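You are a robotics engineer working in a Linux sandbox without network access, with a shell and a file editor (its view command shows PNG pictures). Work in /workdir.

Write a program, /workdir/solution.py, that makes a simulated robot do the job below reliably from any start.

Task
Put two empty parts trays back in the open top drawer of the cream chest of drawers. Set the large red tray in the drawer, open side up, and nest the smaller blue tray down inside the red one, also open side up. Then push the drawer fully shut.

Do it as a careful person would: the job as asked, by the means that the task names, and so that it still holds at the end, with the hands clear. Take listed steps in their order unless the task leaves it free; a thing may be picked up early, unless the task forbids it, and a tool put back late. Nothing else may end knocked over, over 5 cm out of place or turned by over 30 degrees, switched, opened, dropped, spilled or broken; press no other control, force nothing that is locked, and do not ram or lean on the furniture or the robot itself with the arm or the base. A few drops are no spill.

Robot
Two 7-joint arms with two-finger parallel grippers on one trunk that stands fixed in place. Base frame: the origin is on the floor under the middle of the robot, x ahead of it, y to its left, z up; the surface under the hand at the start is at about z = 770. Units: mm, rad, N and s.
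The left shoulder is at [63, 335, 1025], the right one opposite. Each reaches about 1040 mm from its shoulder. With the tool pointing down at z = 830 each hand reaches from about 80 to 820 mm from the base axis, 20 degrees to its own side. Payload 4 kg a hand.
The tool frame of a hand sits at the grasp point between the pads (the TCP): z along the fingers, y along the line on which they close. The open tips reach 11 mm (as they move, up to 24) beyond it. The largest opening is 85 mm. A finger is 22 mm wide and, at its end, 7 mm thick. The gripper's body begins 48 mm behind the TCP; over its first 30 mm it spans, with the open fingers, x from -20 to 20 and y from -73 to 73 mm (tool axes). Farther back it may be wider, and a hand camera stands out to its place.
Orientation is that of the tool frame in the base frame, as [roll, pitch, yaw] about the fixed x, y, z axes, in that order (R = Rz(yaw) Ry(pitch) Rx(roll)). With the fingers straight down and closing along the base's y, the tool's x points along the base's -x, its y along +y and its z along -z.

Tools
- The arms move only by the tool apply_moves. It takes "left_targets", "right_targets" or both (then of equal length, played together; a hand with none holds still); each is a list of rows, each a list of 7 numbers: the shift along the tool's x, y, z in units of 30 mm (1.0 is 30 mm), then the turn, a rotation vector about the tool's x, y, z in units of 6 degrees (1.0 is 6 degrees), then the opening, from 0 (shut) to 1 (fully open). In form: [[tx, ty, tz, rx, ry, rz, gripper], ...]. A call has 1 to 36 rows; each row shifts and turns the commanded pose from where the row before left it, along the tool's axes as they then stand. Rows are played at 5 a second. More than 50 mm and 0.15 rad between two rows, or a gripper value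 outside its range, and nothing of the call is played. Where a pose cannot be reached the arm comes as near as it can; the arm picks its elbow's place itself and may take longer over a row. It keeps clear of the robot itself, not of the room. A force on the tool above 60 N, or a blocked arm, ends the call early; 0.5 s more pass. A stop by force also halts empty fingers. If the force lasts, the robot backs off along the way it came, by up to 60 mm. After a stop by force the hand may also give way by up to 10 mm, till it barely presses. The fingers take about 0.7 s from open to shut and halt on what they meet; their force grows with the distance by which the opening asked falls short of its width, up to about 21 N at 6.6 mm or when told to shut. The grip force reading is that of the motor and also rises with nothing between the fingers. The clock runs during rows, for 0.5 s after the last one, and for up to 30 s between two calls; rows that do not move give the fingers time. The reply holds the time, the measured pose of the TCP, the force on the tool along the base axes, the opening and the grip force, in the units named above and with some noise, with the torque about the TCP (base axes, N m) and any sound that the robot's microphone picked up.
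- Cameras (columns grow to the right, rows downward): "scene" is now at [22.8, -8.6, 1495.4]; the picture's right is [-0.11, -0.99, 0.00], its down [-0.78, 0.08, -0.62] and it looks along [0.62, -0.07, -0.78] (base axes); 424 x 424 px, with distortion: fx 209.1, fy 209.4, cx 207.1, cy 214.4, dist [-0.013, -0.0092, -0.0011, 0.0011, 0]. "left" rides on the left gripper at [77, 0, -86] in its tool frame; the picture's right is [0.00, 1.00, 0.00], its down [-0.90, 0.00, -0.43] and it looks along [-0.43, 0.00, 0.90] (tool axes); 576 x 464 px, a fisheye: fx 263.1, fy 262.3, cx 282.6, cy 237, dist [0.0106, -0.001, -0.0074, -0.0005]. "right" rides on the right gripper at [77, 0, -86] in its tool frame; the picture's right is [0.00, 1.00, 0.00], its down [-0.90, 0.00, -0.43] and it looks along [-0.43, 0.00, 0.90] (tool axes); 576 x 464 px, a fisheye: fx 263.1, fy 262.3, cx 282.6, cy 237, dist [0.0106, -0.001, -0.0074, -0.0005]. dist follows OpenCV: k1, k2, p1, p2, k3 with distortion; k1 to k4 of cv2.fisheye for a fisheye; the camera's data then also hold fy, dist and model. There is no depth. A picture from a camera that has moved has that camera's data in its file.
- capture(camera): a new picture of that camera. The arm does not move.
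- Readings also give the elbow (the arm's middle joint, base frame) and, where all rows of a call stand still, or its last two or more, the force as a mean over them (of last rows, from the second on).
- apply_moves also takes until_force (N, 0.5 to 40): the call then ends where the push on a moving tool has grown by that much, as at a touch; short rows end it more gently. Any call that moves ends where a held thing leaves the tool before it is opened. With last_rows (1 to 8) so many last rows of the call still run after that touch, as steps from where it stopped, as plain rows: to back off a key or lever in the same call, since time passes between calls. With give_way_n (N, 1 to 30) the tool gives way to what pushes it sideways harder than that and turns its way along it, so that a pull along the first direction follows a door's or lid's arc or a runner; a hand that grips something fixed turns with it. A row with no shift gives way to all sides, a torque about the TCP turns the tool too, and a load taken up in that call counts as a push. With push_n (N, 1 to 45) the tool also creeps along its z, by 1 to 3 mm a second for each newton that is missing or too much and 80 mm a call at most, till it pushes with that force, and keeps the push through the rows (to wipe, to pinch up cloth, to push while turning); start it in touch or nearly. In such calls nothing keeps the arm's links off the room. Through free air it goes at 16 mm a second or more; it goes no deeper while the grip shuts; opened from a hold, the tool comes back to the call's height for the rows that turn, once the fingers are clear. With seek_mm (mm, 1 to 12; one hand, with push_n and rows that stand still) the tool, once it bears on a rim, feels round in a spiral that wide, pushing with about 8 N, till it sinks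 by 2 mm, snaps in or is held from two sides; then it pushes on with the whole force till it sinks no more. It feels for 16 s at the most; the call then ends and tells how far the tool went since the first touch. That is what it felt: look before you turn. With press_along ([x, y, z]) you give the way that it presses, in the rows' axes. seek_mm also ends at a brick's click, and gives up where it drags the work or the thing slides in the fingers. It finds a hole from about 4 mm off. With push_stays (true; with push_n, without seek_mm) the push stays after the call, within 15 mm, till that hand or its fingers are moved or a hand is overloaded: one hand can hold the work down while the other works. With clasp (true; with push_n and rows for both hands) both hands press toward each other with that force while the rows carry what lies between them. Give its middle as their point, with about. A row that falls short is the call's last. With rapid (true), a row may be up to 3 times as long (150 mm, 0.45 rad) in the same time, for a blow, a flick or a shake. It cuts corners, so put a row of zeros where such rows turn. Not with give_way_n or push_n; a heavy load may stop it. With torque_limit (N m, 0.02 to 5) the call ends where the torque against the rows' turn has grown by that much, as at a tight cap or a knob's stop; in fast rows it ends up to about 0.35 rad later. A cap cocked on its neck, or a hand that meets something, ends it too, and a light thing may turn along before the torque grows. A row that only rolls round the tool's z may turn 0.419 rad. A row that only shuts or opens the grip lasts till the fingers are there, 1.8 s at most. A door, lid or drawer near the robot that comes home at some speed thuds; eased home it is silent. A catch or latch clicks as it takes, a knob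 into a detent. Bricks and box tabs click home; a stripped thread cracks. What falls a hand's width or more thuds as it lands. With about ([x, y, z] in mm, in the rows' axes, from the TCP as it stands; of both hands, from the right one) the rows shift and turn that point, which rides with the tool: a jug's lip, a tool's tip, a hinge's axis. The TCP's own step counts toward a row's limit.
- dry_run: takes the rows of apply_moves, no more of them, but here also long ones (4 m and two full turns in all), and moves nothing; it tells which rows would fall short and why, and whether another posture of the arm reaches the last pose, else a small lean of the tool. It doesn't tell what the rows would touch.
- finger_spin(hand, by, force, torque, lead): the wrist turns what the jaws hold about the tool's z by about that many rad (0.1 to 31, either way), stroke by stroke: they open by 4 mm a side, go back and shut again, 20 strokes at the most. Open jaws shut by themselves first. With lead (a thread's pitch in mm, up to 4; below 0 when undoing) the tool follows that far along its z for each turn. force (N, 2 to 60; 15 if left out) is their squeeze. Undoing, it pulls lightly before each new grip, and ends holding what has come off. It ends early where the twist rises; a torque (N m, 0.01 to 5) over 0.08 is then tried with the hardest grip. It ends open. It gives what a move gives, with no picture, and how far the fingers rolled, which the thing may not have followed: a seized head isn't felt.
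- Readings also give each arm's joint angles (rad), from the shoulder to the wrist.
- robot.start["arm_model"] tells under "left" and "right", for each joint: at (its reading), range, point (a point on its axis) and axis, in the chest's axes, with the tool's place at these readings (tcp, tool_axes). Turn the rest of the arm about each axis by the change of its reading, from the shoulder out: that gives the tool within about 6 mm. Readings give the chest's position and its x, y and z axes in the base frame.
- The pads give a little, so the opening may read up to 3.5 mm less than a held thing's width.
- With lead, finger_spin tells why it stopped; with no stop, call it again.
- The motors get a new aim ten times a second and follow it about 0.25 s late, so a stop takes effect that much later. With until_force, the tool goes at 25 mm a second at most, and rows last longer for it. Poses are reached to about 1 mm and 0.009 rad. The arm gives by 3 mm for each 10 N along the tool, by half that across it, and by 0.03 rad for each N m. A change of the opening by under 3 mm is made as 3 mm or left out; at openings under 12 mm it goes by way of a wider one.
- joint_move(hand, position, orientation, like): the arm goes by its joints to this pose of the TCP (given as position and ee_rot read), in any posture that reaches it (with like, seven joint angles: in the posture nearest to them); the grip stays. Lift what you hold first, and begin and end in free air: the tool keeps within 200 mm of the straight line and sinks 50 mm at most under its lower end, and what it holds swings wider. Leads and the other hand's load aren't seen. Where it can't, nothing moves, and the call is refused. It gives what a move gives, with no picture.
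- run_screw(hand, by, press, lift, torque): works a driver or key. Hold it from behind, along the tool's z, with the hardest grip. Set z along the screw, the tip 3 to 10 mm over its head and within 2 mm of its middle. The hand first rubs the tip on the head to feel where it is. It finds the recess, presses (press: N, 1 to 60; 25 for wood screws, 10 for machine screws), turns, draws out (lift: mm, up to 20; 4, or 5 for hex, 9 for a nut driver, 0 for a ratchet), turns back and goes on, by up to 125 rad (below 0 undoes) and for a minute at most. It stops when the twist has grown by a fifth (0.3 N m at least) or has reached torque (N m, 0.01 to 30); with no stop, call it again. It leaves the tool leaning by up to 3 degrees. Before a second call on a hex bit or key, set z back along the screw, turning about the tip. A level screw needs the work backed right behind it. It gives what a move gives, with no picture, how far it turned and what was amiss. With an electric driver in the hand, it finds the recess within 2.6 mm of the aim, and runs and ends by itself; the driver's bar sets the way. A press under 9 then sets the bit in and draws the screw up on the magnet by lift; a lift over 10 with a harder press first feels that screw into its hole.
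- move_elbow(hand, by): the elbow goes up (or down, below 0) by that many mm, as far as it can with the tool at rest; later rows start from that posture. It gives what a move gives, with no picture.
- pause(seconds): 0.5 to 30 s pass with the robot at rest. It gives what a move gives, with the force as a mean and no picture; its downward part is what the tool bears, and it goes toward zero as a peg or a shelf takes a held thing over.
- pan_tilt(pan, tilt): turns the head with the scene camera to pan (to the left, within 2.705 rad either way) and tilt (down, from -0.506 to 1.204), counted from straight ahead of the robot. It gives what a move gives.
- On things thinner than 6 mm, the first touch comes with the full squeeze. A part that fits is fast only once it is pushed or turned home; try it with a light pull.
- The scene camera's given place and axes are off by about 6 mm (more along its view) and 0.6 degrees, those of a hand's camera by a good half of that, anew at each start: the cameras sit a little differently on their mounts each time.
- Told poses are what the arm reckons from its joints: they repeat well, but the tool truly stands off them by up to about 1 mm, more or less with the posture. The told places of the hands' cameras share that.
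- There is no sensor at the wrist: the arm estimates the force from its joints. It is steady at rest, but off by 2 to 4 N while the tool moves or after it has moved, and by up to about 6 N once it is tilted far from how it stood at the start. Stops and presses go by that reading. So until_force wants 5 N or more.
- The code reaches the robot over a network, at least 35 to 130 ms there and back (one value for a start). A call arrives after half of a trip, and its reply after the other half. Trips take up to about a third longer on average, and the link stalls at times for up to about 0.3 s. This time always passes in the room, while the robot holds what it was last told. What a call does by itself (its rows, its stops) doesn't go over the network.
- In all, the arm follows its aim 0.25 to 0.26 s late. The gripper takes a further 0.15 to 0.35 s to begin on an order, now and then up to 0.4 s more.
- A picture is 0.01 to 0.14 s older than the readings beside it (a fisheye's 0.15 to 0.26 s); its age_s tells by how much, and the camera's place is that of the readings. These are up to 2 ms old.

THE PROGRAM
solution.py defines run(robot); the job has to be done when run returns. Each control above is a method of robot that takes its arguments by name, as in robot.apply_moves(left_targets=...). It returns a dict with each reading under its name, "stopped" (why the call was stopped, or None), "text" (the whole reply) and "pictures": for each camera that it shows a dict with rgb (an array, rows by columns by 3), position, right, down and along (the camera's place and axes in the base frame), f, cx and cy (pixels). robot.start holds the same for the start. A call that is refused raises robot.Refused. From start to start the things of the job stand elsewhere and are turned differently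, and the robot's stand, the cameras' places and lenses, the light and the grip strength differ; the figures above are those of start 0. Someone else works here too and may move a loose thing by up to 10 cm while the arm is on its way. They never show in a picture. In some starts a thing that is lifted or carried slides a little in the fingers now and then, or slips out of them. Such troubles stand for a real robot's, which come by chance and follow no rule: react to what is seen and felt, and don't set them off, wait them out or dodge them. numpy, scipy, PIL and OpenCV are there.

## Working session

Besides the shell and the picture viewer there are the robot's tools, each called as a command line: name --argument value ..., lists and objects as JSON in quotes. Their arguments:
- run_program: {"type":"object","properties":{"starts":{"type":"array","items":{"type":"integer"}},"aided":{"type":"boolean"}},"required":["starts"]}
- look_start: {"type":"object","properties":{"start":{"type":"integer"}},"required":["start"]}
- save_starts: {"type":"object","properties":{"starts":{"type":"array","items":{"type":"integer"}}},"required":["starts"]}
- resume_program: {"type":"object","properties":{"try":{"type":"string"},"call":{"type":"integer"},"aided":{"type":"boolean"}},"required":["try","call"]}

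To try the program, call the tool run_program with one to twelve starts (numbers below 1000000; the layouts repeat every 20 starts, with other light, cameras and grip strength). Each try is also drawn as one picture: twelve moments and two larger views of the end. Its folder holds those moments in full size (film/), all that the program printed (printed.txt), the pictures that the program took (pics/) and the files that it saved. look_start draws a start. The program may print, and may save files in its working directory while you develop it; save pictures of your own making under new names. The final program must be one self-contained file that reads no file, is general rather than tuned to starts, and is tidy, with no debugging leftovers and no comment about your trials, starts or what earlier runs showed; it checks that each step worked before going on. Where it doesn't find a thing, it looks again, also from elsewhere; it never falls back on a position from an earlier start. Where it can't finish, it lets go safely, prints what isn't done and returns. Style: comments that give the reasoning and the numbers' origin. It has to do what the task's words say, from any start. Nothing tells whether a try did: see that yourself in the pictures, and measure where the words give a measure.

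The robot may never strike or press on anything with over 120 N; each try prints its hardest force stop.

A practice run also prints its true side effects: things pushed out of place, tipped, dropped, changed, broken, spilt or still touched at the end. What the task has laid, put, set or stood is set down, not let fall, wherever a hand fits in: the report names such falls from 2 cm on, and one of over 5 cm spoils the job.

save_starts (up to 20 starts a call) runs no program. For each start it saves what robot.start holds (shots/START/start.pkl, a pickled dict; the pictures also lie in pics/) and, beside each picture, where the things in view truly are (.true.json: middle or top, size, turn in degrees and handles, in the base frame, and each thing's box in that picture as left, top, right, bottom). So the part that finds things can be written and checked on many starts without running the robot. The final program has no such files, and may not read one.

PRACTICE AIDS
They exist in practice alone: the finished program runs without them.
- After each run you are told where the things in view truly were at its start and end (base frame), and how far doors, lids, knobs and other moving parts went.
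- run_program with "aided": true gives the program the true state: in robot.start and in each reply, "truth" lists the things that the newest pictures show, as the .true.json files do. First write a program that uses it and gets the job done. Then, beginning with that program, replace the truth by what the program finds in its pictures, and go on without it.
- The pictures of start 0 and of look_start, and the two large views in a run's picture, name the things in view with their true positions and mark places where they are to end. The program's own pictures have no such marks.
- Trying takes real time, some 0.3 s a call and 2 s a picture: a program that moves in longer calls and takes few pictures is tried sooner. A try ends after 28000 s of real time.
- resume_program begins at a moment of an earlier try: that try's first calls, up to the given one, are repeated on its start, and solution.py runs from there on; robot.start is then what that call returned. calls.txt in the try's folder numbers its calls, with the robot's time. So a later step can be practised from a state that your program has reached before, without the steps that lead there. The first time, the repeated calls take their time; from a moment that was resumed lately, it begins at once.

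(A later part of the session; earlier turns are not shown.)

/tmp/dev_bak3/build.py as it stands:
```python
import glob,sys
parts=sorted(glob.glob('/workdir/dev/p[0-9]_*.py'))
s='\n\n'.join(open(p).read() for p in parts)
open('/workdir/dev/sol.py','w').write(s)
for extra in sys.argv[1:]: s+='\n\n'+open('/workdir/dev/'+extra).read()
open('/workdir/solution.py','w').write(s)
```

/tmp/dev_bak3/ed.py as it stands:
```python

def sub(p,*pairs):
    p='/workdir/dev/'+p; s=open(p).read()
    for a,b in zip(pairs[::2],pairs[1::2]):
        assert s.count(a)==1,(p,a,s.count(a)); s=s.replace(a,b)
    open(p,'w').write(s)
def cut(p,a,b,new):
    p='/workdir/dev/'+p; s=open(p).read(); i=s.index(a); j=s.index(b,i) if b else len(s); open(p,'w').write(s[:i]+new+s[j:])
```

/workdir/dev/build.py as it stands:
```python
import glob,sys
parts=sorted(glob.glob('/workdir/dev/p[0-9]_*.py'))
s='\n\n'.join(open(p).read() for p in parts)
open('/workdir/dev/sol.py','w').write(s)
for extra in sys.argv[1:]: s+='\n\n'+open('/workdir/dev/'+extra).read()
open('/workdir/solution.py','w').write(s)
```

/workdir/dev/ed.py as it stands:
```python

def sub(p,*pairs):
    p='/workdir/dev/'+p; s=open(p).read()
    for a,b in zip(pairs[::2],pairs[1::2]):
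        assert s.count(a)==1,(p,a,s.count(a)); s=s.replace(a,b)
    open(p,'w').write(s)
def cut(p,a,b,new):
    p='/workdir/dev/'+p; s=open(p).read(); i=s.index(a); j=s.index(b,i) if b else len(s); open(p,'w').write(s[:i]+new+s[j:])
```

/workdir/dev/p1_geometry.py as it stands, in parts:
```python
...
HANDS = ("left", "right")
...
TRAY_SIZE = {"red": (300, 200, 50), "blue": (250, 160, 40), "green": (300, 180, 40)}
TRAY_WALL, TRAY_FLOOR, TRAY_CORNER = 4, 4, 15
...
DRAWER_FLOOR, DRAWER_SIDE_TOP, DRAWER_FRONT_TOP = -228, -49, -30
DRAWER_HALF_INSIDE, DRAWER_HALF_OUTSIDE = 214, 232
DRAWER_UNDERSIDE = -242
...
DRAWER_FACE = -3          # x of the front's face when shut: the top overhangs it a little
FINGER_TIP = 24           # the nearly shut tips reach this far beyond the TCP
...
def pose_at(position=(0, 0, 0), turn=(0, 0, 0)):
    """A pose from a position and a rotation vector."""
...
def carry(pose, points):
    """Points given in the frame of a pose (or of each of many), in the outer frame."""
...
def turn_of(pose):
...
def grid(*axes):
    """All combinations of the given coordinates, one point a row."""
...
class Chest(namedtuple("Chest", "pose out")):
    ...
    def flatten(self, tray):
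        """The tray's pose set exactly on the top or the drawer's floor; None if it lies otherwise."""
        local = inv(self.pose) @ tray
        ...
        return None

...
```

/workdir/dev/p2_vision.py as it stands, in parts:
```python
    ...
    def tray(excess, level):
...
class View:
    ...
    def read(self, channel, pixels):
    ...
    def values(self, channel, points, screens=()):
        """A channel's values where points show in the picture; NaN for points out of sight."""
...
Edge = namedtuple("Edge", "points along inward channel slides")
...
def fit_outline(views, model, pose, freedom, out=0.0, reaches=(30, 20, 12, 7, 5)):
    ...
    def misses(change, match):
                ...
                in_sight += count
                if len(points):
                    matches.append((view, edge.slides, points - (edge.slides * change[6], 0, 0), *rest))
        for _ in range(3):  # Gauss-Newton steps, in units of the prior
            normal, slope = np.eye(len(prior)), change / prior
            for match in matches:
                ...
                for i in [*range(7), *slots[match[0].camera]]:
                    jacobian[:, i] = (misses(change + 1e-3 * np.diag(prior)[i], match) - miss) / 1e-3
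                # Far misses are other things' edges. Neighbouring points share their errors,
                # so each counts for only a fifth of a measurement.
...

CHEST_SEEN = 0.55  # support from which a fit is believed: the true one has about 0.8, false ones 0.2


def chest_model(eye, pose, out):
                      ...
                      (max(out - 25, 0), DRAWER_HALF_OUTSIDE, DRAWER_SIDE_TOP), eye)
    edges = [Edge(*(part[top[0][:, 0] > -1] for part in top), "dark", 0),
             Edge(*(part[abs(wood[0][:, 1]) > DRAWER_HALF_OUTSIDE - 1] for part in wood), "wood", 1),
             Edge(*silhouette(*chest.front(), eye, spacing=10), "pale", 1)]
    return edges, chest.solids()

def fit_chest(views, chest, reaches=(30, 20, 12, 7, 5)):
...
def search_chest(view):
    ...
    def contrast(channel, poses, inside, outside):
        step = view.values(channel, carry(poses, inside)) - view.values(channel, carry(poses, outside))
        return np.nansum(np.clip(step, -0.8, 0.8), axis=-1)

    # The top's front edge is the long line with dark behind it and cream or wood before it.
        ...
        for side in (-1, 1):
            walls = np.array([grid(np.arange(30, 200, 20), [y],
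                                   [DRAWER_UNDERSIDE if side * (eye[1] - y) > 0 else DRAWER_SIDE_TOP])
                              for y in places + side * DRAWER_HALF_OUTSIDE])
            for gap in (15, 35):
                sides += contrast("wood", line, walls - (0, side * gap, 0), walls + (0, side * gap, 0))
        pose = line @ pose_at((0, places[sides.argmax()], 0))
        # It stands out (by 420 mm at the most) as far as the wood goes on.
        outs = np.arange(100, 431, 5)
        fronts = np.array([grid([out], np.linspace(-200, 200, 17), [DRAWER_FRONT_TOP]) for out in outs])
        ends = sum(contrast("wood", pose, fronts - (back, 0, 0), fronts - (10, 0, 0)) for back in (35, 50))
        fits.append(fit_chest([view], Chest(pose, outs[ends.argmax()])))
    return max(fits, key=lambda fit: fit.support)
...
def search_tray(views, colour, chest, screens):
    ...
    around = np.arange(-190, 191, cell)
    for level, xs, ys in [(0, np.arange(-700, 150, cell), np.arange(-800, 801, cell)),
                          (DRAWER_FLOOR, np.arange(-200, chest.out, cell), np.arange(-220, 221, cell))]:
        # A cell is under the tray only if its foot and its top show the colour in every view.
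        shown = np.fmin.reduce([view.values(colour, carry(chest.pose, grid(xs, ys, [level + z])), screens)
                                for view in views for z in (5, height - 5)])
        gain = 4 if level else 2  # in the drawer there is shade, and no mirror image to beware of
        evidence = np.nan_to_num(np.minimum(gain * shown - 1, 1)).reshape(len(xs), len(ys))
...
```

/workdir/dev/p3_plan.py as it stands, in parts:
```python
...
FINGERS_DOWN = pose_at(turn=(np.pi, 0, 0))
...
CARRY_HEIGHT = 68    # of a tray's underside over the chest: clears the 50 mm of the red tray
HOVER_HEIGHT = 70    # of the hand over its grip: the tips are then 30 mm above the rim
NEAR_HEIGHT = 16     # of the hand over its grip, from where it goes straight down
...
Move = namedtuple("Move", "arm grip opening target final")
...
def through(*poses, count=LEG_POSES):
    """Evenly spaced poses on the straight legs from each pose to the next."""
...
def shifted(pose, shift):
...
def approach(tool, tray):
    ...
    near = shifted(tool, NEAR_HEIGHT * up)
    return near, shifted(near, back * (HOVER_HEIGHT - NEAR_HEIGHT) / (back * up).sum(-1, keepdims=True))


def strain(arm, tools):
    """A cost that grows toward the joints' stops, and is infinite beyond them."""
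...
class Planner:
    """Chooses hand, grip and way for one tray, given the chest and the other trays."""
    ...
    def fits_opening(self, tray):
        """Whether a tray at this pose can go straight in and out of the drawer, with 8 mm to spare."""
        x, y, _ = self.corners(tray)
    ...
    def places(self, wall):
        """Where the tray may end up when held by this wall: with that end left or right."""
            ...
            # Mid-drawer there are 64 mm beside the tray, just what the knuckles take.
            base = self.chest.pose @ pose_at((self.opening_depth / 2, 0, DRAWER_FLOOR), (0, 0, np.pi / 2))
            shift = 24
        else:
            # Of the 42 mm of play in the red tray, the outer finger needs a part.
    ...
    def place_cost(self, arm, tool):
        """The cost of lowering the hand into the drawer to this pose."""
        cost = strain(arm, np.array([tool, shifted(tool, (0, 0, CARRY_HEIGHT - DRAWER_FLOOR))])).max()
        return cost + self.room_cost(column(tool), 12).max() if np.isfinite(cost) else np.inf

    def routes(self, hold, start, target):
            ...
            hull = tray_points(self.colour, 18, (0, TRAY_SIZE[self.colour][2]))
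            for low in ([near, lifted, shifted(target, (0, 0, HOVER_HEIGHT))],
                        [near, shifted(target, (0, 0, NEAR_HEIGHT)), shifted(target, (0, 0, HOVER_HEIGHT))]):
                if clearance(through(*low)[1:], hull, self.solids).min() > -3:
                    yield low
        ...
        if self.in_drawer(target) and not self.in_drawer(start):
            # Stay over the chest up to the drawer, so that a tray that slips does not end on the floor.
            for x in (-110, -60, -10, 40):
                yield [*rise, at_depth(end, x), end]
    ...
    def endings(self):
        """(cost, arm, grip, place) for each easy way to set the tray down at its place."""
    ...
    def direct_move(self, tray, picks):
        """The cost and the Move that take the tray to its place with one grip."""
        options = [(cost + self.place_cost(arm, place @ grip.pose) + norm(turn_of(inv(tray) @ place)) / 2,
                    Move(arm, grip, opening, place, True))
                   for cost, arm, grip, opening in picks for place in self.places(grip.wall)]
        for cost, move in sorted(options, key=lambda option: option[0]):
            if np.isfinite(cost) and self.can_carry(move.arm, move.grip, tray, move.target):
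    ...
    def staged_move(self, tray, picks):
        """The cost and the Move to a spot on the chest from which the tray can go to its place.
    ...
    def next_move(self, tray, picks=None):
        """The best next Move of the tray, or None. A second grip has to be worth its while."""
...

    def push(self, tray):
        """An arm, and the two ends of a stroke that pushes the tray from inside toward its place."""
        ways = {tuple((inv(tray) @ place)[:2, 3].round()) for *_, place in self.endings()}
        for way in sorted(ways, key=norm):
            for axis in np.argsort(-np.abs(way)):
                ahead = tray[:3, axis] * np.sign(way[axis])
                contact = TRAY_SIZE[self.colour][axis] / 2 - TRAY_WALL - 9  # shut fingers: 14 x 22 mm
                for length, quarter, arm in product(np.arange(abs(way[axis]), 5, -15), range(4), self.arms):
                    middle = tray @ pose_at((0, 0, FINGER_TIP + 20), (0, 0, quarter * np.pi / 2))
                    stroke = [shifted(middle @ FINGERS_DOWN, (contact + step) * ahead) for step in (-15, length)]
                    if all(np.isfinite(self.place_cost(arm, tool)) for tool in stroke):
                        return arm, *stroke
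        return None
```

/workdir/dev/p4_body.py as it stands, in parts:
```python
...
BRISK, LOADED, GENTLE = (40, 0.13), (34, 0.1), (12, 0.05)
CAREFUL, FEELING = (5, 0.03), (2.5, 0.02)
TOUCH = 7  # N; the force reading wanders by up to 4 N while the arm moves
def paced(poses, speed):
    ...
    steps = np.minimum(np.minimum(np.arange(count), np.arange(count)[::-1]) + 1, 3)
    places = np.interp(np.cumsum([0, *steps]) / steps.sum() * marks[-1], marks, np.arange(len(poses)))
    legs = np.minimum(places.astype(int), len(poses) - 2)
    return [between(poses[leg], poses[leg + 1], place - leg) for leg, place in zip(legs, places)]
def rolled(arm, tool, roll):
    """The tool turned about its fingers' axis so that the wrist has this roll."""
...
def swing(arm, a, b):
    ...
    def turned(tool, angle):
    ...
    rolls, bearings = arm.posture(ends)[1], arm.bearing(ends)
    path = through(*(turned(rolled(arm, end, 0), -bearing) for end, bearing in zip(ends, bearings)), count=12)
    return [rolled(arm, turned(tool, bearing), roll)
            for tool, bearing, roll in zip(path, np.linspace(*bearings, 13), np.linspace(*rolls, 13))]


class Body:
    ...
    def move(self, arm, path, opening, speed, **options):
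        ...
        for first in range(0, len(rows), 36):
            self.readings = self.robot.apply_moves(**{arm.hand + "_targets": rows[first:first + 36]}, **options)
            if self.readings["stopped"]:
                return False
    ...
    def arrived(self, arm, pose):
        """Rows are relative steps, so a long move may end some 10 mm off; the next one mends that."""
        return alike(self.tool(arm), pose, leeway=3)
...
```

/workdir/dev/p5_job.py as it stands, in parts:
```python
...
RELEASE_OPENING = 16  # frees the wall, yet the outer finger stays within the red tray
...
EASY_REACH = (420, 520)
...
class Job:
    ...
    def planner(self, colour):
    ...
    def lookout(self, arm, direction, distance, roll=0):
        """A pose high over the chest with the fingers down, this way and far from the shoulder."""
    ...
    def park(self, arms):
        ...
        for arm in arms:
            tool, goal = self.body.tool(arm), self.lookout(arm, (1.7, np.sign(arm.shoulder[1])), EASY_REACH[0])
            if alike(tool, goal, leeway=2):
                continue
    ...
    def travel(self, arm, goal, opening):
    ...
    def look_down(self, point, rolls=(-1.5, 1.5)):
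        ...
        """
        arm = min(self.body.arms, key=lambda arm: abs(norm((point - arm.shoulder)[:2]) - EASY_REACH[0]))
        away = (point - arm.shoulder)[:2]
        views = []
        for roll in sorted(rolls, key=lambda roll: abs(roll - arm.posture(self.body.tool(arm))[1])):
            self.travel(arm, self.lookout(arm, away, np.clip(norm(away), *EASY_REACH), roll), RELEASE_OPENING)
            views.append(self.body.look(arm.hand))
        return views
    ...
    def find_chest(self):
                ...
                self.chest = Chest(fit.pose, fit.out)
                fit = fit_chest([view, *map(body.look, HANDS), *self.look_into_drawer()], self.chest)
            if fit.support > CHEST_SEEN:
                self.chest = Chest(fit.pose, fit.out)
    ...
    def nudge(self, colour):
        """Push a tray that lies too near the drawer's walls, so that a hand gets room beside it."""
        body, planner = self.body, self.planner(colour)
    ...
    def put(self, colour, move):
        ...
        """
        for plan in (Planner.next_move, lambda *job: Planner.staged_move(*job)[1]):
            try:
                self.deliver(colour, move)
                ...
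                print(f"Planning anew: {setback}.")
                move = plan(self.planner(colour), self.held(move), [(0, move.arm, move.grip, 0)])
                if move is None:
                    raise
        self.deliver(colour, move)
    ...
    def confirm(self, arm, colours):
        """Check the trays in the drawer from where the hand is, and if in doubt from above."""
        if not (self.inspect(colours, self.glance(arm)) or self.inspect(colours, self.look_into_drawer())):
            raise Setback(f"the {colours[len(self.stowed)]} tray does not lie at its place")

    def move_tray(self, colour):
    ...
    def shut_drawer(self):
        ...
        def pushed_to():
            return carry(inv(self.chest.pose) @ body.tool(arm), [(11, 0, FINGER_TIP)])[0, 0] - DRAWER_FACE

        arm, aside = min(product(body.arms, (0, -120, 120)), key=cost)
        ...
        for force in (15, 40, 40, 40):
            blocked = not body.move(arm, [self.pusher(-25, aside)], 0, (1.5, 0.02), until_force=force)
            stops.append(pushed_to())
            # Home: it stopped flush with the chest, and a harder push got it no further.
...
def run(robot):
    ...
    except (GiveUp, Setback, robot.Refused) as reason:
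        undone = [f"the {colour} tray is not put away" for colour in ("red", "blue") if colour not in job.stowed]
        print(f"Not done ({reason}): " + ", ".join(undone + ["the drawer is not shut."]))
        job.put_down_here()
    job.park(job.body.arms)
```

```bash
cd /workdir && cat > /tmp/e.py <<'EOF'
import sys; sys.path.insert(0,'/workdir/dev')
from ed import *
sub('p1_geometry.py',
'''        """The tray's pose set exactly on the top or the drawer's floor; None if it lies otherwise."""''',
'''        """The tray's pose set exactly on the top or the drawer's floor; None if on neither."""''')
sub('p2_vision.py',
'''                if len(points):
                    matches.append((view, edge.slides, points - (edge.slides * change[6], 0, 0), *rest))
''','''                if len(points):
                    points = points - (edge.slides * change[6], 0, 0)
                    matches.append((view, edge.slides, points, *rest))
''',
'''                    jacobian[:, i] = (misses(change + 1e-3 * np.diag(prior)[i], match) - miss) / 1e-3
''','''                    nudged = change + 1e-3 * np.diag(prior)[i]
                    jacobian[:, i] = (misses(nudged, match) - miss) / 1e-3
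''',
'''CHEST_SEEN = 0.55  # support from which a fit is believed: the true one has about 0.8, false ones 0.2
''','''# The support from which a fit is believed: the true one has about 0.8, false ones 0.2.
CHEST_SEEN = 0.55
''',
'''             Edge(*(part[abs(wood[0][:, 1]) > DRAWER_HALF_OUTSIDE - 1] for part in wood), "wood", 1),
''','''             Edge(*(part[sides] for part in wood), "wood", 1),
''',
'''    edges = [Edge(*(part[top[0][:, 0] > -1] for part in top), "dark", 0),
''','''    front_edge, sides = top[0][:, 0] > -1, abs(wood[0][:, 1]) > DRAWER_HALF_OUTSIDE - 1
    edges = [Edge(*(part[front_edge] for part in top), "dark", 0),
''',
'''        step = view.values(channel, carry(poses, inside)) - view.values(channel, carry(poses, outside))
        return np.nansum(np.clip(step, -0.8, 0.8), axis=-1)
''','''        on, off = (view.values(channel, carry(poses, points)) for points in (inside, outside))
        return np.nansum(np.clip(on - off, -0.8, 0.8), axis=-1)
''',
'''            walls = np.array([grid(np.arange(30, 200, 20), [y],
                                   [DRAWER_UNDERSIDE if side * (eye[1] - y) > 0 else DRAWER_SIDE_TOP])
                              for y in places + side * DRAWER_HALF_OUTSIDE])
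            for gap in (15, 35):
                sides += contrast("wood", line, walls - (0, side * gap, 0), walls + (0, side * gap, 0))
''','''            ys = places + side * DRAWER_HALF_OUTSIDE
            zs = np.where(side * (eye[1] - ys) > 0, DRAWER_UNDERSIDE, DRAWER_SIDE_TOP)
            walls = np.array([grid(np.arange(30, 200, 20), [y], [z]) for y, z in zip(ys, zs)])
            for gap in [(0, side * 15, 0), (0, side * 35, 0)]:
                sides += contrast("wood", line, walls - gap, walls + gap)
''',
'''        fronts = np.array([grid([out], np.linspace(-200, 200, 17), [DRAWER_FRONT_TOP]) for out in outs])
        ends = sum(contrast("wood", pose, fronts - (back, 0, 0), fronts - (10, 0, 0)) for back in (35, 50))
''','''        across = np.linspace(-200, 200, 17)
        fronts = np.array([grid([out], across, [DRAWER_FRONT_TOP]) for out in outs])
        ends = sum(contrast("wood", pose, fronts - (back, 0, 0), fronts - (10, 0, 0))
                   for back in (35, 50))
''',
'''    for level, xs, ys in [(0, np.arange(-700, 150, cell), np.arange(-800, 801, cell)),
                          (DRAWER_FLOOR, np.arange(-200, chest.out, cell), np.arange(-220, 221, cell))]:
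        # A cell is under the tray only if its foot and its top show the colour in every view.
        shown = np.fmin.reduce([view.values(colour, carry(chest.pose, grid(xs, ys, [level + z])), screens)
                                for view in views for z in (5, height - 5)])
''','''    for level, back, front, aside in [(0, -700, 150, 800), (DRAWER_FLOOR, -200, chest.out, 220)]:
        xs, ys = np.arange(back, front, cell), np.arange(-aside, aside + 1, cell)
        # A cell is under the tray only if its foot and its top show the colour in every view.
        layers = [carry(chest.pose, grid(xs, ys, [level + z])) for z in (5, height - 5)]
        shown = np.fmin.reduce([view.values(colour, layer, screens)
                                for view, layer in product(views, layers)])
''')
sub('p3_plan.py',
'''    return near, shifted(near, back * (HOVER_HEIGHT - NEAR_HEIGHT) / (back * up).sum(-1, keepdims=True))
''','''    steepness = (back * up).sum(-1, keepdims=True)
    return near, shifted(near, back * (HOVER_HEIGHT - NEAR_HEIGHT) / steepness)
''',
'''        """Whether a tray at this pose can go straight in and out of the drawer, with 8 mm to spare."""''',
'''        """Whether a tray at this pose passes the drawer's opening with 8 mm to spare."""''',
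'''            base = self.chest.pose @ pose_at((self.opening_depth / 2, 0, DRAWER_FLOOR), (0, 0, np.pi / 2))
            shift = 24
''','''            middle = pose_at((self.opening_depth / 2, 0, DRAWER_FLOOR), (0, 0, np.pi / 2))
            base, shift = self.chest.pose @ middle, 24
''',
'''        cost = strain(arm, np.array([tool, shifted(tool, (0, 0, CARRY_HEIGHT - DRAWER_FLOOR))])).max()
''','''        above = shifted(tool, (0, 0, CARRY_HEIGHT - DRAWER_FLOOR))
        cost = strain(arm, np.array([tool, above])).max()
''',
'''            for low in ([near, lifted, shifted(target, (0, 0, HOVER_HEIGHT))],
                        [near, shifted(target, (0, 0, NEAR_HEIGHT)), shifted(target, (0, 0, HOVER_HEIGHT))]):
''','''            for midway in (lifted, shifted(target, (0, 0, NEAR_HEIGHT))):
                low = [near, midway, shifted(target, (0, 0, HOVER_HEIGHT))]
''',
'''            # Stay over the chest up to the drawer, so that a tray that slips does not end on the floor.
''','''            # Stay over the chest up to the drawer: a tray that slips must not end on the floor.
''',
'''        options = [(cost + self.place_cost(arm, place @ grip.pose) + norm(turn_of(inv(tray) @ place)) / 2,
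                    Move(arm, grip, opening, place, True))
                   for cost, arm, grip, opening in picks for place in self.places(grip.wall)]
''','''        options = []
        for cost, arm, grip, opening in picks:
            for place in self.places(grip.wall):
                turn = norm(turn_of(inv(tray) @ place))
                options.append((cost + self.place_cost(arm, place @ grip.pose) + turn / 2,
                                Move(arm, grip, opening, place, True)))
''')
cut('p3_plan.py','''    def push(self, tray):''',None,
'''    def push(self, tray):
        """An arm and the two ends of a stroke that pushes the tray from inside toward its place."""
        ways = {tuple((inv(tray) @ place)[:2, 3].round()) for *_, place in self.endings()}
        for way in sorted(ways, key=norm):
            for axis in np.argsort(-np.abs(way)):
                ahead = tray[:3, axis] * np.sign(way[axis])
                # The shut fingers measure 14 x 22 mm, so they meet the wall about 9 mm early.
                contact = TRAY_SIZE[self.colour][axis] / 2 - TRAY_WALL - 9
                lengths = np.arange(abs(way[axis]), 5, -15)
                for length, quarter, arm in product(lengths, range(4), self.arms):
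                    middle = tray @ pose_at((0, 0, FINGER_TIP + 20), (0, 0, quarter * np.pi / 2))
                    stroke = [shifted(middle @ FINGERS_DOWN, (contact + step) * ahead)
                              for step in (-15, length)]
                    if all(np.isfinite(self.place_cost(arm, tool)) for tool in stroke):
                        return arm, *stroke
        return None
''')
sub('p4_body.py',
'''    places = np.interp(np.cumsum([0, *steps]) / steps.sum() * marks[-1], marks, np.arange(len(poses)))
''','''    places = np.interp(np.cumsum([0, *steps]) / steps.sum(), marks / marks[-1], range(len(poses)))
''',
'''    path = through(*(turned(rolled(arm, end, 0), -bearing) for end, bearing in zip(ends, bearings)), count=12)
    return [rolled(arm, turned(tool, bearing), roll)
            for tool, bearing, roll in zip(path, np.linspace(*bearings, 13), np.linspace(*rolls, 13))]
''','''    ahead = [turned(rolled(arm, end, 0), -bearing) for end, bearing in zip(ends, bearings)]
    steps = zip(through(*ahead, count=12), np.linspace(*bearings, 13), np.linspace(*rolls, 13))
    return [rolled(arm, turned(tool, bearing), roll) for tool, bearing, roll in steps]
''',
'''            self.readings = self.robot.apply_moves(**{arm.hand + "_targets": rows[first:first + 36]}, **options)
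''','''            targets = {arm.hand + "_targets": rows[first:first + 36]}
            self.readings = self.robot.apply_moves(**targets, **options)
''',
'''        """Rows are relative steps, so a long move may end some 10 mm off; the next one mends that."""''',
'''        """Rows are relative steps, so a long move may end 10 mm off; the next one mends that."""''')
sub('p5_job.py',
'''            tool, goal = self.body.tool(arm), self.lookout(arm, (1.7, np.sign(arm.shoulder[1])), EASY_REACH[0])
''','''            tool = self.body.tool(arm)
            goal = self.lookout(arm, (1.7, np.sign(arm.shoulder[1])), EASY_REACH[0])
''',
'''        arm = min(self.body.arms, key=lambda arm: abs(norm((point - arm.shoulder)[:2]) - EASY_REACH[0]))
        away = (point - arm.shoulder)[:2]
        views = []
''','''        arm = min(self.body.arms,
                  key=lambda arm: abs(norm((point - arm.shoulder)[:2]) - EASY_REACH[0]))
        away = (point - arm.shoulder)[:2]
        distance, views = np.clip(norm(away), *EASY_REACH), []
''',
'''            self.travel(arm, self.lookout(arm, away, np.clip(norm(away), *EASY_REACH), roll), RELEASE_OPENING)
''','''            self.travel(arm, self.lookout(arm, away, distance, roll), RELEASE_OPENING)
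''',
'''                fit = fit_chest([view, *map(body.look, HANDS), *self.look_into_drawer()], self.chest)
''','''                close = [*map(body.look, HANDS), *self.look_into_drawer()]
                fit = fit_chest([view, *close], self.chest)
''',
'''        if not (self.inspect(colours, self.glance(arm)) or self.inspect(colours, self.look_into_drawer())):
''','''        if not (self.inspect(colours, self.glance(arm))
                or self.inspect(colours, self.look_into_drawer())):
''',
'''            return carry(inv(self.chest.pose) @ body.tool(arm), [(11, 0, FINGER_TIP)])[0, 0] - DRAWER_FACE
''','''            tips = carry(inv(self.chest.pose) @ body.tool(arm), [(11, 0, FINGER_TIP)])[0]
            return tips[0] - DRAWER_FACE
''',
'''            blocked = not body.move(arm, [self.pusher(-25, aside)], 0, (1.5, 0.02), until_force=force)
''','''            blocked = not body.move(arm, [self.pusher(-25, aside)], 0, CREEPING, until_force=force)
''',
'''        undone = [f"the {colour} tray is not put away" for colour in ("red", "blue") if colour not in job.stowed]
''','''        undone = [f"the {colour} tray is not put away"
                  for colour in ("red", "blue") if colour not in job.stowed]
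''',
'''        for plan in (Planner.next_move, lambda *job: Planner.staged_move(*job)[1]):
''','''        for last_choice in (False, True):
''',
'''                move = plan(self.planner(colour), self.held(move), [(0, move.arm, move.grip, 0)])
                if move is None:
''','''                planner, tray = self.planner(colour), self.held(move)
                picks = [(0, move.arm, move.grip, 0)]
                if last_choice:
                    _, move = planner.staged_move(tray, picks)
                else:
                    move = planner.next_move(tray, picks)
                if move is None:
''')
sub('p4_body.py','''CAREFUL, FEELING = (5, 0.03), (2.5, 0.02)''','''CAREFUL, FEELING, CREEPING = (5, 0.03), (2.5, 0.02), (1.5, 0.02)''')
EOF
python3 /tmp/e.py && python3 dev/build.py && awk 'length>100 {print FILENAME":"FNR": "length}' dev/p*.py; python3 - <<'EOF'
import ast,re,collections
s=open('/workdir/solution.py').read(); t=ast.parse(s)
names=collections.Counter(re.findall(r'[A-Za-z_]\w*',s))
defs=[n.name for n in ast.walk(t) if isinstance(n,(ast.FunctionDef,ast.ClassDef))]
defs+=[x.id for n in t.body if isinstance(n,ast.Assign) for tt in n.targets for x in ast.walk(tt) if isinstance(x,ast.Name)]
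used=collections.Counter([n.id for n in ast.walk(t) if isinstance(n,ast.Name) and isinstance(n.ctx,ast.Load)]+[n.attr for n in ast.walk(t) if isinstance(n,ast.Attribute) and isinstance(n.ctx,ast.Load)])
print('unused',[d for d in defs if not used[d]])
# unused locals
for f in ast.walk(t):
    if isinstance(f,ast.FunctionDef):
        st={n.id for n in ast.walk(f) if isinstance(n,ast.Name) and isinstance(n.ctx,ast.Store)}|{a.arg for a in f.args.args}
        ld={n.id for n in ast.walk(f) if isinstance(n,ast.Name) and isinstance(n.ctx,ast.Load)}
        u=st-ld-{'_','self'}
        if u: print(f.name,u)
attrs={n.attr for n in ast.walk(t) if isinstance(n,ast.Attribute) and isinstance(n.ctx,ast.Store)}
print('attrs never read',[a for a in attrs if not used[a]])
EOF
wc -l solution.py; grep -n -i -E "start [0-9]|trial|tries|run [0-9]|debug|earlier" solution.py
```

```text
dev/p5_job.py:174: 101
unused ['run', '__init__', '__init__', '__init__', '__init__', '__init__', '__init__']
attrs never read []
1421 solution.py
```

```bash
cd /workdir && cat > /tmp/e.py <<'EOF'
import sys; sys.path.insert(0,'/workdir/dev')
from ed import *
sub('p5_job.py','''"""Push a tray that lies too near the drawer's walls, so that a hand gets room beside it."""''','''"""Push a tray away from the drawer's walls, so that a hand gets room beside it."""''')
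EOF
python3 /tmp/e.py && python3 dev/build.py && awk 'length>100' solution.py | wc -l && python3 -c "import solution" && grep -n "open(\|pickle\|print(" solution.py; tail -15 solution.py; rm -rf __pycache__
```

```text
1
1270:                print(f"Planning anew: {setback}.")
1406:                print(f"Trying again: {setback}.")
1415:        print("Done: the trays are nested in the drawer, and the drawer is shut.")
1419:        print(f"Not done ({reason}): " + ", ".join(undone + ["the drawer is not shut."]))
                self.put_down_here()
        raise GiveUp("too many setbacks")


def run(robot):
    job = Job(robot)
    try:
        job.work()
        print("Done: the trays are nested in the drawer, and the drawer is shut.")
    except (GiveUp, Setback, robot.Refused) as reason:
        undone = [f"the {colour} tray is not put away"
                  for colour in ("red", "blue") if colour not in job.stowed]
        print(f"Not done ({reason}): " + ", ".join(undone + ["the drawer is not shut."]))
        job.put_down_here()
    job.park(job.body.arms)
```

run_program --starts '[100,101,102,103,104,105,106,107,108,109]'

```text
start 100: the program ran to its end; ended at 226 s after 108 calls; force stops 0; side effects: none; picture: runs/021_start100/film.png
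truly, at the start (base frame, mm): reject tray middle [746.0, -2.0, 1016.0], turned -159.0 degrees; insole chest second column first drawer inside top [477.0, -185.0, 763.0], turned -175.0 degrees; strap tray middle [782.0, 383.0, 1011.0], turned -22.0 degrees; insole chest second column first drawer middle [449.0, -187.0, 821.0], slid to 300.0 (shut 0.0, open 420.0)
truly, at the end (base frame, mm): reject tray middle [685.0, -193.0, 788.0], turned 95.0 degrees; strap tray middle [683.0, -201.0, 787.0], turned -85.0 degrees; insole chest second column first drawer middle [748.0, -164.0, 821.0], slid to -0.0 (shut 0.0, open 420.0); passed sample tray middle [753.0, -502.0, 1011.0], turned -175.0 degrees
truly, parts that move: insole chest second column first drawer slides from 0 (shut) to 420 (open) mm: 300 at the start, -0 to 300 on the way, -0 at the end; insole chest first column first drawer slides from 0 (shut) to 420 (open) mm: 0 at the start, 0 to 0 on the way, 0 at the end; insole chest first column second drawer slides from 0 (shut) to 420 (open) mm: 0 at the start, 0 to 0 on the way, 0 at the end
Trying again: the tray slipped out of the fingers.
Trying again: the tray slipped out of the fingers.
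Done: the trays are nested in the drawer, and the drawer is shut.

start 101: the program ran to its end; ended at 211 s after 97 calls; force stops 0; side effects: none; picture: runs/021_start101/film.png
truly, at the start (base frame, mm): reject tray middle [697.0, -330.0, 1023.0], turned -98.0 degrees; insole chest second column first drawer inside top [499.0, -154.0, 770.0], turned -174.0 degrees; strap tray middle [869.0, 316.0, 1018.0], turned 38.0 degrees; insole chest second column first drawer middle [471.0, -157.0, 828.0], slid to 300.0 (shut 0.0, open 420.0)
truly, at the end (base frame, mm): reject tray middle [714.0, -155.0, 795.0], turned -84.0 degrees; insole chest second column first drawer inside top [797.0, -121.0, 770.0], turned -174.0 degrees; strap tray middle [714.0, -158.0, 794.0], turned 96.0 degrees; insole chest second column first drawer middle [769.0, -124.0, 828.0], slid to -0.0 (shut 0.0, open 420.0)
truly, parts that move: insole chest second column first drawer slides from 0 (shut) to 420 (open) mm: 300 at the start, -0 to 300 on the way, -0 at the end; insole chest first column first drawer slides from 0 (shut) to 420 (open) mm: 0 at the start, 0 to 0 on the way, 0 at the end; insole chest first column second drawer slides from 0 (shut) to 420 (open) mm: 0 at the start, 0 to 0 on the way, 0 at the end
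Done: the trays are nested in the drawer, and the drawer is shut.

start 102: the program ran to its end; ended at 171 s after 72 calls; force stops 0; side effects: none; picture: runs/021_start102/film.png
truly, at the start (base frame, mm): reject tray middle [695.0, -157.0, 1018.0], turned 94.0 degrees; insole chest second column first drawer inside top [489.0, -24.0, 765.0], turned 173.0 degrees; strap tray middle [767.0, 174.0, 1013.0], turned -26.0 degrees; insole chest second column first drawer middle [460.0, -21.0, 823.0], slid to 300.0 (shut 0.0, open 420.0)
truly, at the end (base frame, mm): reject tray middle [690.0, -75.0, 790.0], turned 83.0 degrees; strap tray middle [689.0, -84.0, 789.0], turned -96.0 degrees; insole chest second column first drawer middle [758.0, -57.0, 823.0], slid to -0.0 (shut 0.0, open 420.0); passed sample tray middle [666.0, -648.0, 1013.0], turned 173.0 degrees; insole chest third column first drawer middle [700.0, -541.0, 823.0], slid to 0.0 (shut 0.0, open 420.0)
truly, parts that move: insole chest second column first drawer slides from 0 (shut) to 420 (open) mm: 300 at the start, -0 to 300 on the way, -0 at the end; insole chest third column first drawer slides from 0 (shut) to 420 (open) mm: 0 at the start, 0 to 0 on the way, 0 at the end; insole chest second column second drawer slides from 0 (shut) to 420 (open) mm: 0 at the start, 0 to 0 on the way, 0 at the end; insole chest first column first drawer slides from 0 (shut) to 420 (open) mm: 0 at the start, 0 to 0 on the way, 0 at the end
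Done: the trays are nested in the drawer, and the drawer is shut.

start 103: the program ran to its end; ended at 247 s after 103 calls; force stops 0; side effects: none; picture: runs/021_start103/film.png
truly, at the start (base frame, mm): reject tray middle [786.0, -329.0, 1020.0], turned 102.0 degrees; insole chest second column first drawer inside top [470.0, -167.0, 767.0], turned -176.0 degrees; strap tray middle [619.0, -28.0, 1015.0], turned 1.0 degrees; insole chest second column first drawer middle [442.0, -169.0, 825.0], slid to 300.0 (shut 0.0, open 420.0)
truly, at the end (base frame, mm): reject tray middle [676.0, -184.0, 792.0], turned 93.0 degrees; strap tray middle [675.0, -189.0, 791.0], turned -87.0 degrees; insole chest second column first drawer middle [741.0, -150.0, 825.0], slid to -0.0 (shut 0.0, open 420.0); passed sample tray middle [758.0, -744.0, 1015.0], turned -176.0 degrees
truly, parts that move: insole chest second column first drawer slides from 0 (shut) to 420 (open) mm: 300 at the start, -0 to 300 on the way, -0 at the end
Trying again: the tray slipped out of the fingers.
Done: the trays are nested in the drawer, and the drawer is shut.

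start 104: the program ran to its end; ended at 194 s after 87 calls; force stops 0; side effects: none; picture: runs/021_start104/film.png
truly, at the start (base frame, mm): reject tray middle [672.0, -268.0, 1033.0], turned -53.0 degrees; insole chest second column first drawer inside top [469.0, -166.0, 780.0], turned -177.0 degrees; strap tray middle [640.0, 295.0, 1028.0], turned -143.0 degrees; insole chest second column first drawer middle [441.0, -167.0, 838.0], slid to 300.0 (shut 0.0, open 420.0)
truly, at the end (base frame, mm): reject tray middle [679.0, -182.0, 805.0], turned -87.0 degrees; insole chest second column first drawer inside top [769.0, -151.0, 780.0], turned -177.0 degrees; strap tray middle [677.0, -188.0, 804.0], turned 93.0 degrees; insole chest second column first drawer middle [740.0, -152.0, 838.0], slid to -0.0 (shut 0.0, open 420.0)
truly, parts that move: insole chest second column first drawer slides from 0 (shut) to 420 (open) mm: 300 at the start, -0 to 300 on the way, -0 at the end; insole chest first column first drawer slides from 0 (shut) to 420 (open) mm: 0 at the start, 0 to 0 on the way, 0 at the end
Trying again: the fingers do not get into the tray, which may lie upside down.
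Done: the trays are nested in the drawer, and the drawer is shut.

start 105: the program ran to its end; ended at 168 s after 73 calls; force stops 0; side effects: none; picture: runs/021_start105/film.png
truly, at the start (base frame, mm): reject tray middle [721.0, -201.0, 1033.0], turned 128.0 degrees; insole chest second column first drawer inside top [437.0, -42.0, 780.0], turned 177.0 degrees; strap tray middle [692.0, 265.0, 1028.0], turned -57.0 degrees; insole chest second column first drawer middle [409.0, -40.0, 839.0], slid to 300.0 (shut 0.0, open 420.0)
truly, at the end (base frame, mm): reject tray middle [646.0, -81.0, 805.0], turned 86.0 degrees; strap tray middle [638.0, -92.0, 804.0], turned -94.0 degrees; insole chest second column first drawer middle [708.0, -59.0, 839.0], slid to -0.0 (shut 0.0, open 420.0); passed sample tray middle [654.0, -598.0, 1028.0], turned 177.0 degrees; insole chest third column first drawer middle [679.0, -546.0, 839.0], slid to 0.0 (shut 0.0, open 420.0)
truly, parts that move: insole chest second column first drawer slides from 0 (shut) to 420 (open) mm: 300 at the start, -0 to 300 on the way, -0 at the end; insole chest third column first drawer slides from 0 (shut) to 420 (open) mm: 0 at the start, 0 to 0 on the way, 0 at the end; insole chest second column second drawer slides from 0 (shut) to 420 (open) mm: 0 at the start, 0 to 0 on the way, 0 at the end; insole chest first column first drawer slides from 0 (shut) to 420 (open) mm: 0 at the start, 0 to 0 on the way, 0 at the end; insole chest first column second drawer slides from 0 (shut) to 420 (open) mm: 0 at the start, 0 to 0 on the way, 0 at the end
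Done: the trays are nested in the drawer, and the drawer is shut.

start 106: the program ran to its end; ended at 194 s after 95 calls; force stops 0; side effects: none; picture: runs/021_start106/film.png
truly, at the start (base frame, mm): reject tray middle [810.0, -237.0, 1029.0], turned -49.0 degrees; insole chest second column first drawer inside top [711.0, -337.0, 776.0], turned -138.0 degrees; strap tray middle [573.0, 294.0, 1024.0], turned 172.0 degrees; insole chest second column first drawer middle [690.0, -356.0, 835.0], slid to 300.0 (shut 0.0, open 420.0)
truly, at the end (base frame, mm): strap tray middle [890.0, -224.0, 800.0], turned 132.0 degrees; insole chest second column first drawer middle [914.0, -156.0, 835.0], slid to -0.0 (shut 0.0, open 420.0)
truly, parts that move: insole chest second column first drawer slides from 0 (shut) to 420 (open) mm: 300 at the start, -0 to 300 on the way, -0 at the end; insole chest first column first drawer slides from 0 (shut) to 420 (open) mm: 0 at the start, 0 to 0 on the way, 0 at the end; insole chest second column second drawer slides from 0 (shut) to 420 (open) mm: 0 at the start, 0 to 0 on the way, 0 at the end; insole chest first column second drawer slides from 0 (shut) to 420 (open) mm: 0 at the start, 0 to 0 on the way, 0 at the end
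Done: the trays are nested in the drawer, and the drawer is shut.

start 107: the program ran to its end; ended at 167 s after 72 calls; force stops 0; side effects: none; picture: runs/021_start107/film.png
truly, at the start (base frame, mm): reject tray middle [763.0, -78.0, 1034.0], turned -165.0 degrees; insole chest second column first drawer inside top [675.0, -336.0, 782.0], turned -137.0 degrees; strap tray middle [441.0, 173.0, 1029.0], turned -54.0 degrees; insole chest second column first drawer middle [655.0, -355.0, 840.0], slid to 300.0 (shut 0.0, open 420.0); insole chest first column first drawer middle [537.0, 205.0, 840.0], slid to 0.0 (shut 0.0, open 420.0)
truly, at the end (base frame, mm): reject tray middle [847.0, -210.0, 806.0], turned 134.0 degrees; strap tray middle [851.0, -217.0, 805.0], turned -46.0 degrees; insole chest second column first drawer middle [873.0, -149.0, 840.0], slid to -0.0 (shut 0.0, open 420.0)
truly, parts that move: insole chest second column first drawer slides from 0 (shut) to 420 (open) mm: 300 at the start, -0 to 300 on the way, -0 at the end; insole chest first column first drawer slides from 0 (shut) to 420 (open) mm: 0 at the start, 0 to 0 on the way, 0 at the end; insole chest second column second drawer slides from 0 (shut) to 420 (open) mm: 0 at the start, 0 to 0 on the way, 0 at the end
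Done: the trays are nested in the drawer, and the drawer is shut.

start 108: the program ran to its end; ended at 277 s after 142 calls; force stops 0; side effects: none; picture: runs/021_start108/film.png
truly, at the start (base frame, mm): reject tray middle [819.0, -117.0, 1020.0], turned 172.0 degrees; insole chest second column first drawer inside top [493.0, 26.0, 767.0], turned 179.0 degrees; strap tray middle [873.0, 219.0, 1015.0], turned 37.0 degrees; insole chest second column first drawer middle [465.0, 26.0, 825.0], slid to 300.0 (shut 0.0, open 420.0)
truly, at the end (base frame, mm): reject tray middle [698.0, 1.0, 792.0], turned 89.0 degrees; strap tray middle [697.0, -7.0, 791.0], turned 89.0 degrees; insole chest second column first drawer middle [765.0, 21.0, 825.0], slid to -0.0 (shut 0.0, open 420.0); passed sample tray middle [733.0, -661.0, 1015.0], turned 179.0 degrees
truly, parts that move: insole chest second column first drawer slides from 0 (shut) to 420 (open) mm: 300 at the start, -0 to 300 on the way, -0 at the end; insole chest third column first drawer slides from 0 (shut) to 420 (open) mm: 0 at the start, 0 to 0 on the way, 0 at the end; insole chest first column first drawer slides from 0 (shut) to 420 (open) mm: 0 at the start, 0 to 0 on the way, 0 at the end
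Trying again: the tray slipped out of the fingers.
Trying again: the fingers did not close on the wall as planned.
Trying again: the tray slipped out of the fingers.
Done: the trays are nested in the drawer, and the drawer is shut.

start 109: the program ran to its end; ended at 183 s after 75 calls; force stops 0; side effects: none; picture: runs/021_start109/film.png
truly, at the start (base frame, mm): reject tray middle [804.0, -180.0, 1035.0], turned 51.0 degrees; insole chest second column first drawer inside top [486.0, -144.0, 782.0], turned -173.0 degrees; strap tray middle [633.0, 151.0, 1030.0], turned -179.0 degrees; insole chest second column first drawer middle [458.0, -148.0, 840.0], slid to 300.0 (shut 0.0, open 420.0)
truly, at the end (base frame, mm): reject tray middle [697.0, -143.0, 807.0], turned -83.0 degrees; insole chest second column first drawer inside top [784.0, -108.0, 782.0], turned -173.0 degrees; strap tray middle [699.0, -153.0, 806.0], turned 97.0 degrees; insole chest second column first drawer middle [756.0, -111.0, 840.0], slid to -0.0 (shut 0.0, open 420.0)
truly, parts that move: insole chest second column first drawer slides from 0 (shut) to 420 (open) mm: 300 at the start, -0 to 300 on the way, -0 at the end; insole chest third column first drawer slides from 0 (shut) to 420 (open) mm: 0 at the start, 0 to 0 on the way, 0 at the end; insole chest first column first drawer slides from 0 (shut) to 420 (open) mm: 0 at the start, 0 to 0 on the way, 0 at the end
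Done: the trays are nested in the drawer, and the drawer is shut.
```

View /workdir/runs/021_start104/film.png

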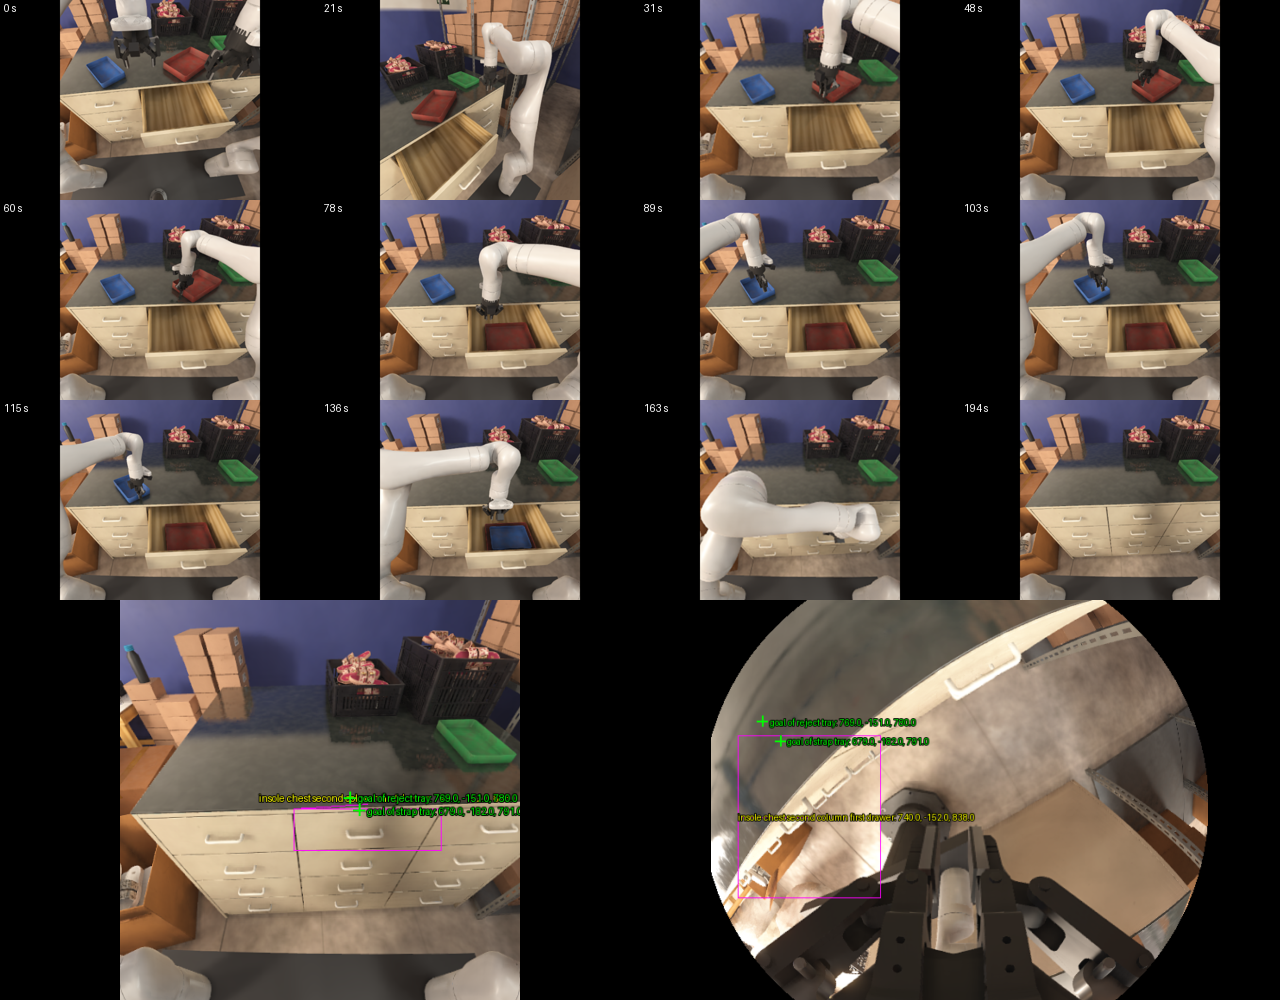

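```bash
cd /workdir && ls runs/021_start104 runs/021_start104/pics | head -80 | tr '\n' ' '; echo; cut -c1-170 runs/021_start104/calls.txt | head -100; awk 'length>100' solution.py
```

```text
runs/021_start104: calls.txt film film.png pics printed.txt solution.py  runs/021_start104/pics: 000_left.json 000_left.png 000_right.json 000_right.png 000_scene.json 000_scene.png 008_scene.json 008_scene.png 010_scene.json 010_scene.png 012_scene.json 012_scene.png 013_left.json 013_left.png 014_right.json 014_right.png 017_right.json 017_right.png 020_right.json 020_right.png 024_scene.json 024_scene.png 026_scene.json 026_scene.png 027_right.json 027_right.png 029_scene.json 029_scene.png 030_right.json 030_right.png 036_scene.json 036_scene.png 037_right.json 037_right.png 046_scene.json 046_scene.png 047_right.json 047_right.png 051_scene.json 051_scene.png 053_scene.json 053_scene.png 054_left.json 054_left.png 060_scene.json 060_scene.png 062_scene.json 062_scene.png 063_left.json 063_left.png 065_scene.json 065_scene.png 066_left.json 066_left.png 072_scene.json 072_scene.png 073_left.json 073_left.png 076_scene.json 076_scene.png 078_left.json 078_left.png 084_scene.json 084_scene.png 085_left.json 085_left.png 090_scene.json 090_scene.png 091_left.json 091_left.png 
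1 1.8 s apply_moves
2 9.4 s joint_move
3 11.6 s apply_moves
4 19.7 s joint_move
5 21.3 s pan_tilt
6 21.4 s capture
7 23.6 s pan_tilt
8 23.8 s capture
9 25.5 s pan_tilt
10 25.6 s capture
11 27.0 s capture
12 27.2 s capture
13 30.6 s apply_moves
14 30.7 s capture
15 36.6 s apply_moves
16 36.7 s capture
17 39.8 s apply_moves
18 44.2 s joint_move
19 44.4 s capture
20 48.1 s apply_moves
21 48.2 s capture
22 48.3 s capture
23 49.6 s apply_moves
24 49.8 s capture
25 49.9 s capture
26 53.4 s apply_moves
27 56.9 s apply_moves
28 58.3 s apply_moves
29 60.4 s apply_moves
30 60.5 s capture
31 60.6 s capture
32 64.1 s apply_moves
33 67.5 s apply_moves
34 72.2 s apply_moves
35 74.0 s apply_moves
36 76.1 s apply_moves
37 78.3 s apply_moves
38 78.4 s capture
39 78.5 s capture
40 80.6 s apply_moves
41 84.2 s joint_move
42 84.3 s capture
43 88.5 s apply_moves
44 88.6 s capture
45 88.7 s capture
46 92.1 s apply_moves
47 93.5 s apply_moves
48 95.0 s apply_moves
49 97.7 s joint_move
50 97.8 s capture
51 102.4 s apply_moves
52 102.6 s capture
53 102.7 s capture
54 104.0 s apply_moves
55 104.1 s capture
56 104.3 s capture
57 107.8 s apply_moves
58 111.0 s apply_moves
59 112.4 s apply_moves
60 114.6 s apply_moves
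61 114.7 s capture
62 114.9 s capture
63 120.9 s apply_moves
64 121.1 s capture
65 124.5 s apply_moves
66 124.6 s capture
67 129.3 s apply_moves
68 131.1 s apply_moves
69 133.2 s apply_moves
70 135.5 s apply_moves
71 135.6 s capture
72 135.8 s capture
73 137.6 s apply_moves
74 143.8 s joint_move
75 149.4 s apply_moves
76 149.6 s capture
77 149.7 s capture
78 151.4 s apply_moves
79 154.8 s apply_moves
80 162.8 s apply_moves
81 169.0 s apply_moves
82 175.3 s apply_moves
83 180.1 s apply_moves
84 185.2 s apply_moves
85 186.9 s apply_moves
86 189.2 s apply_moves
87 194.1 s joint_move
                self.travel(move.arm, approach(expected @ move.grip.pose, expected)[1], move.opening)
```

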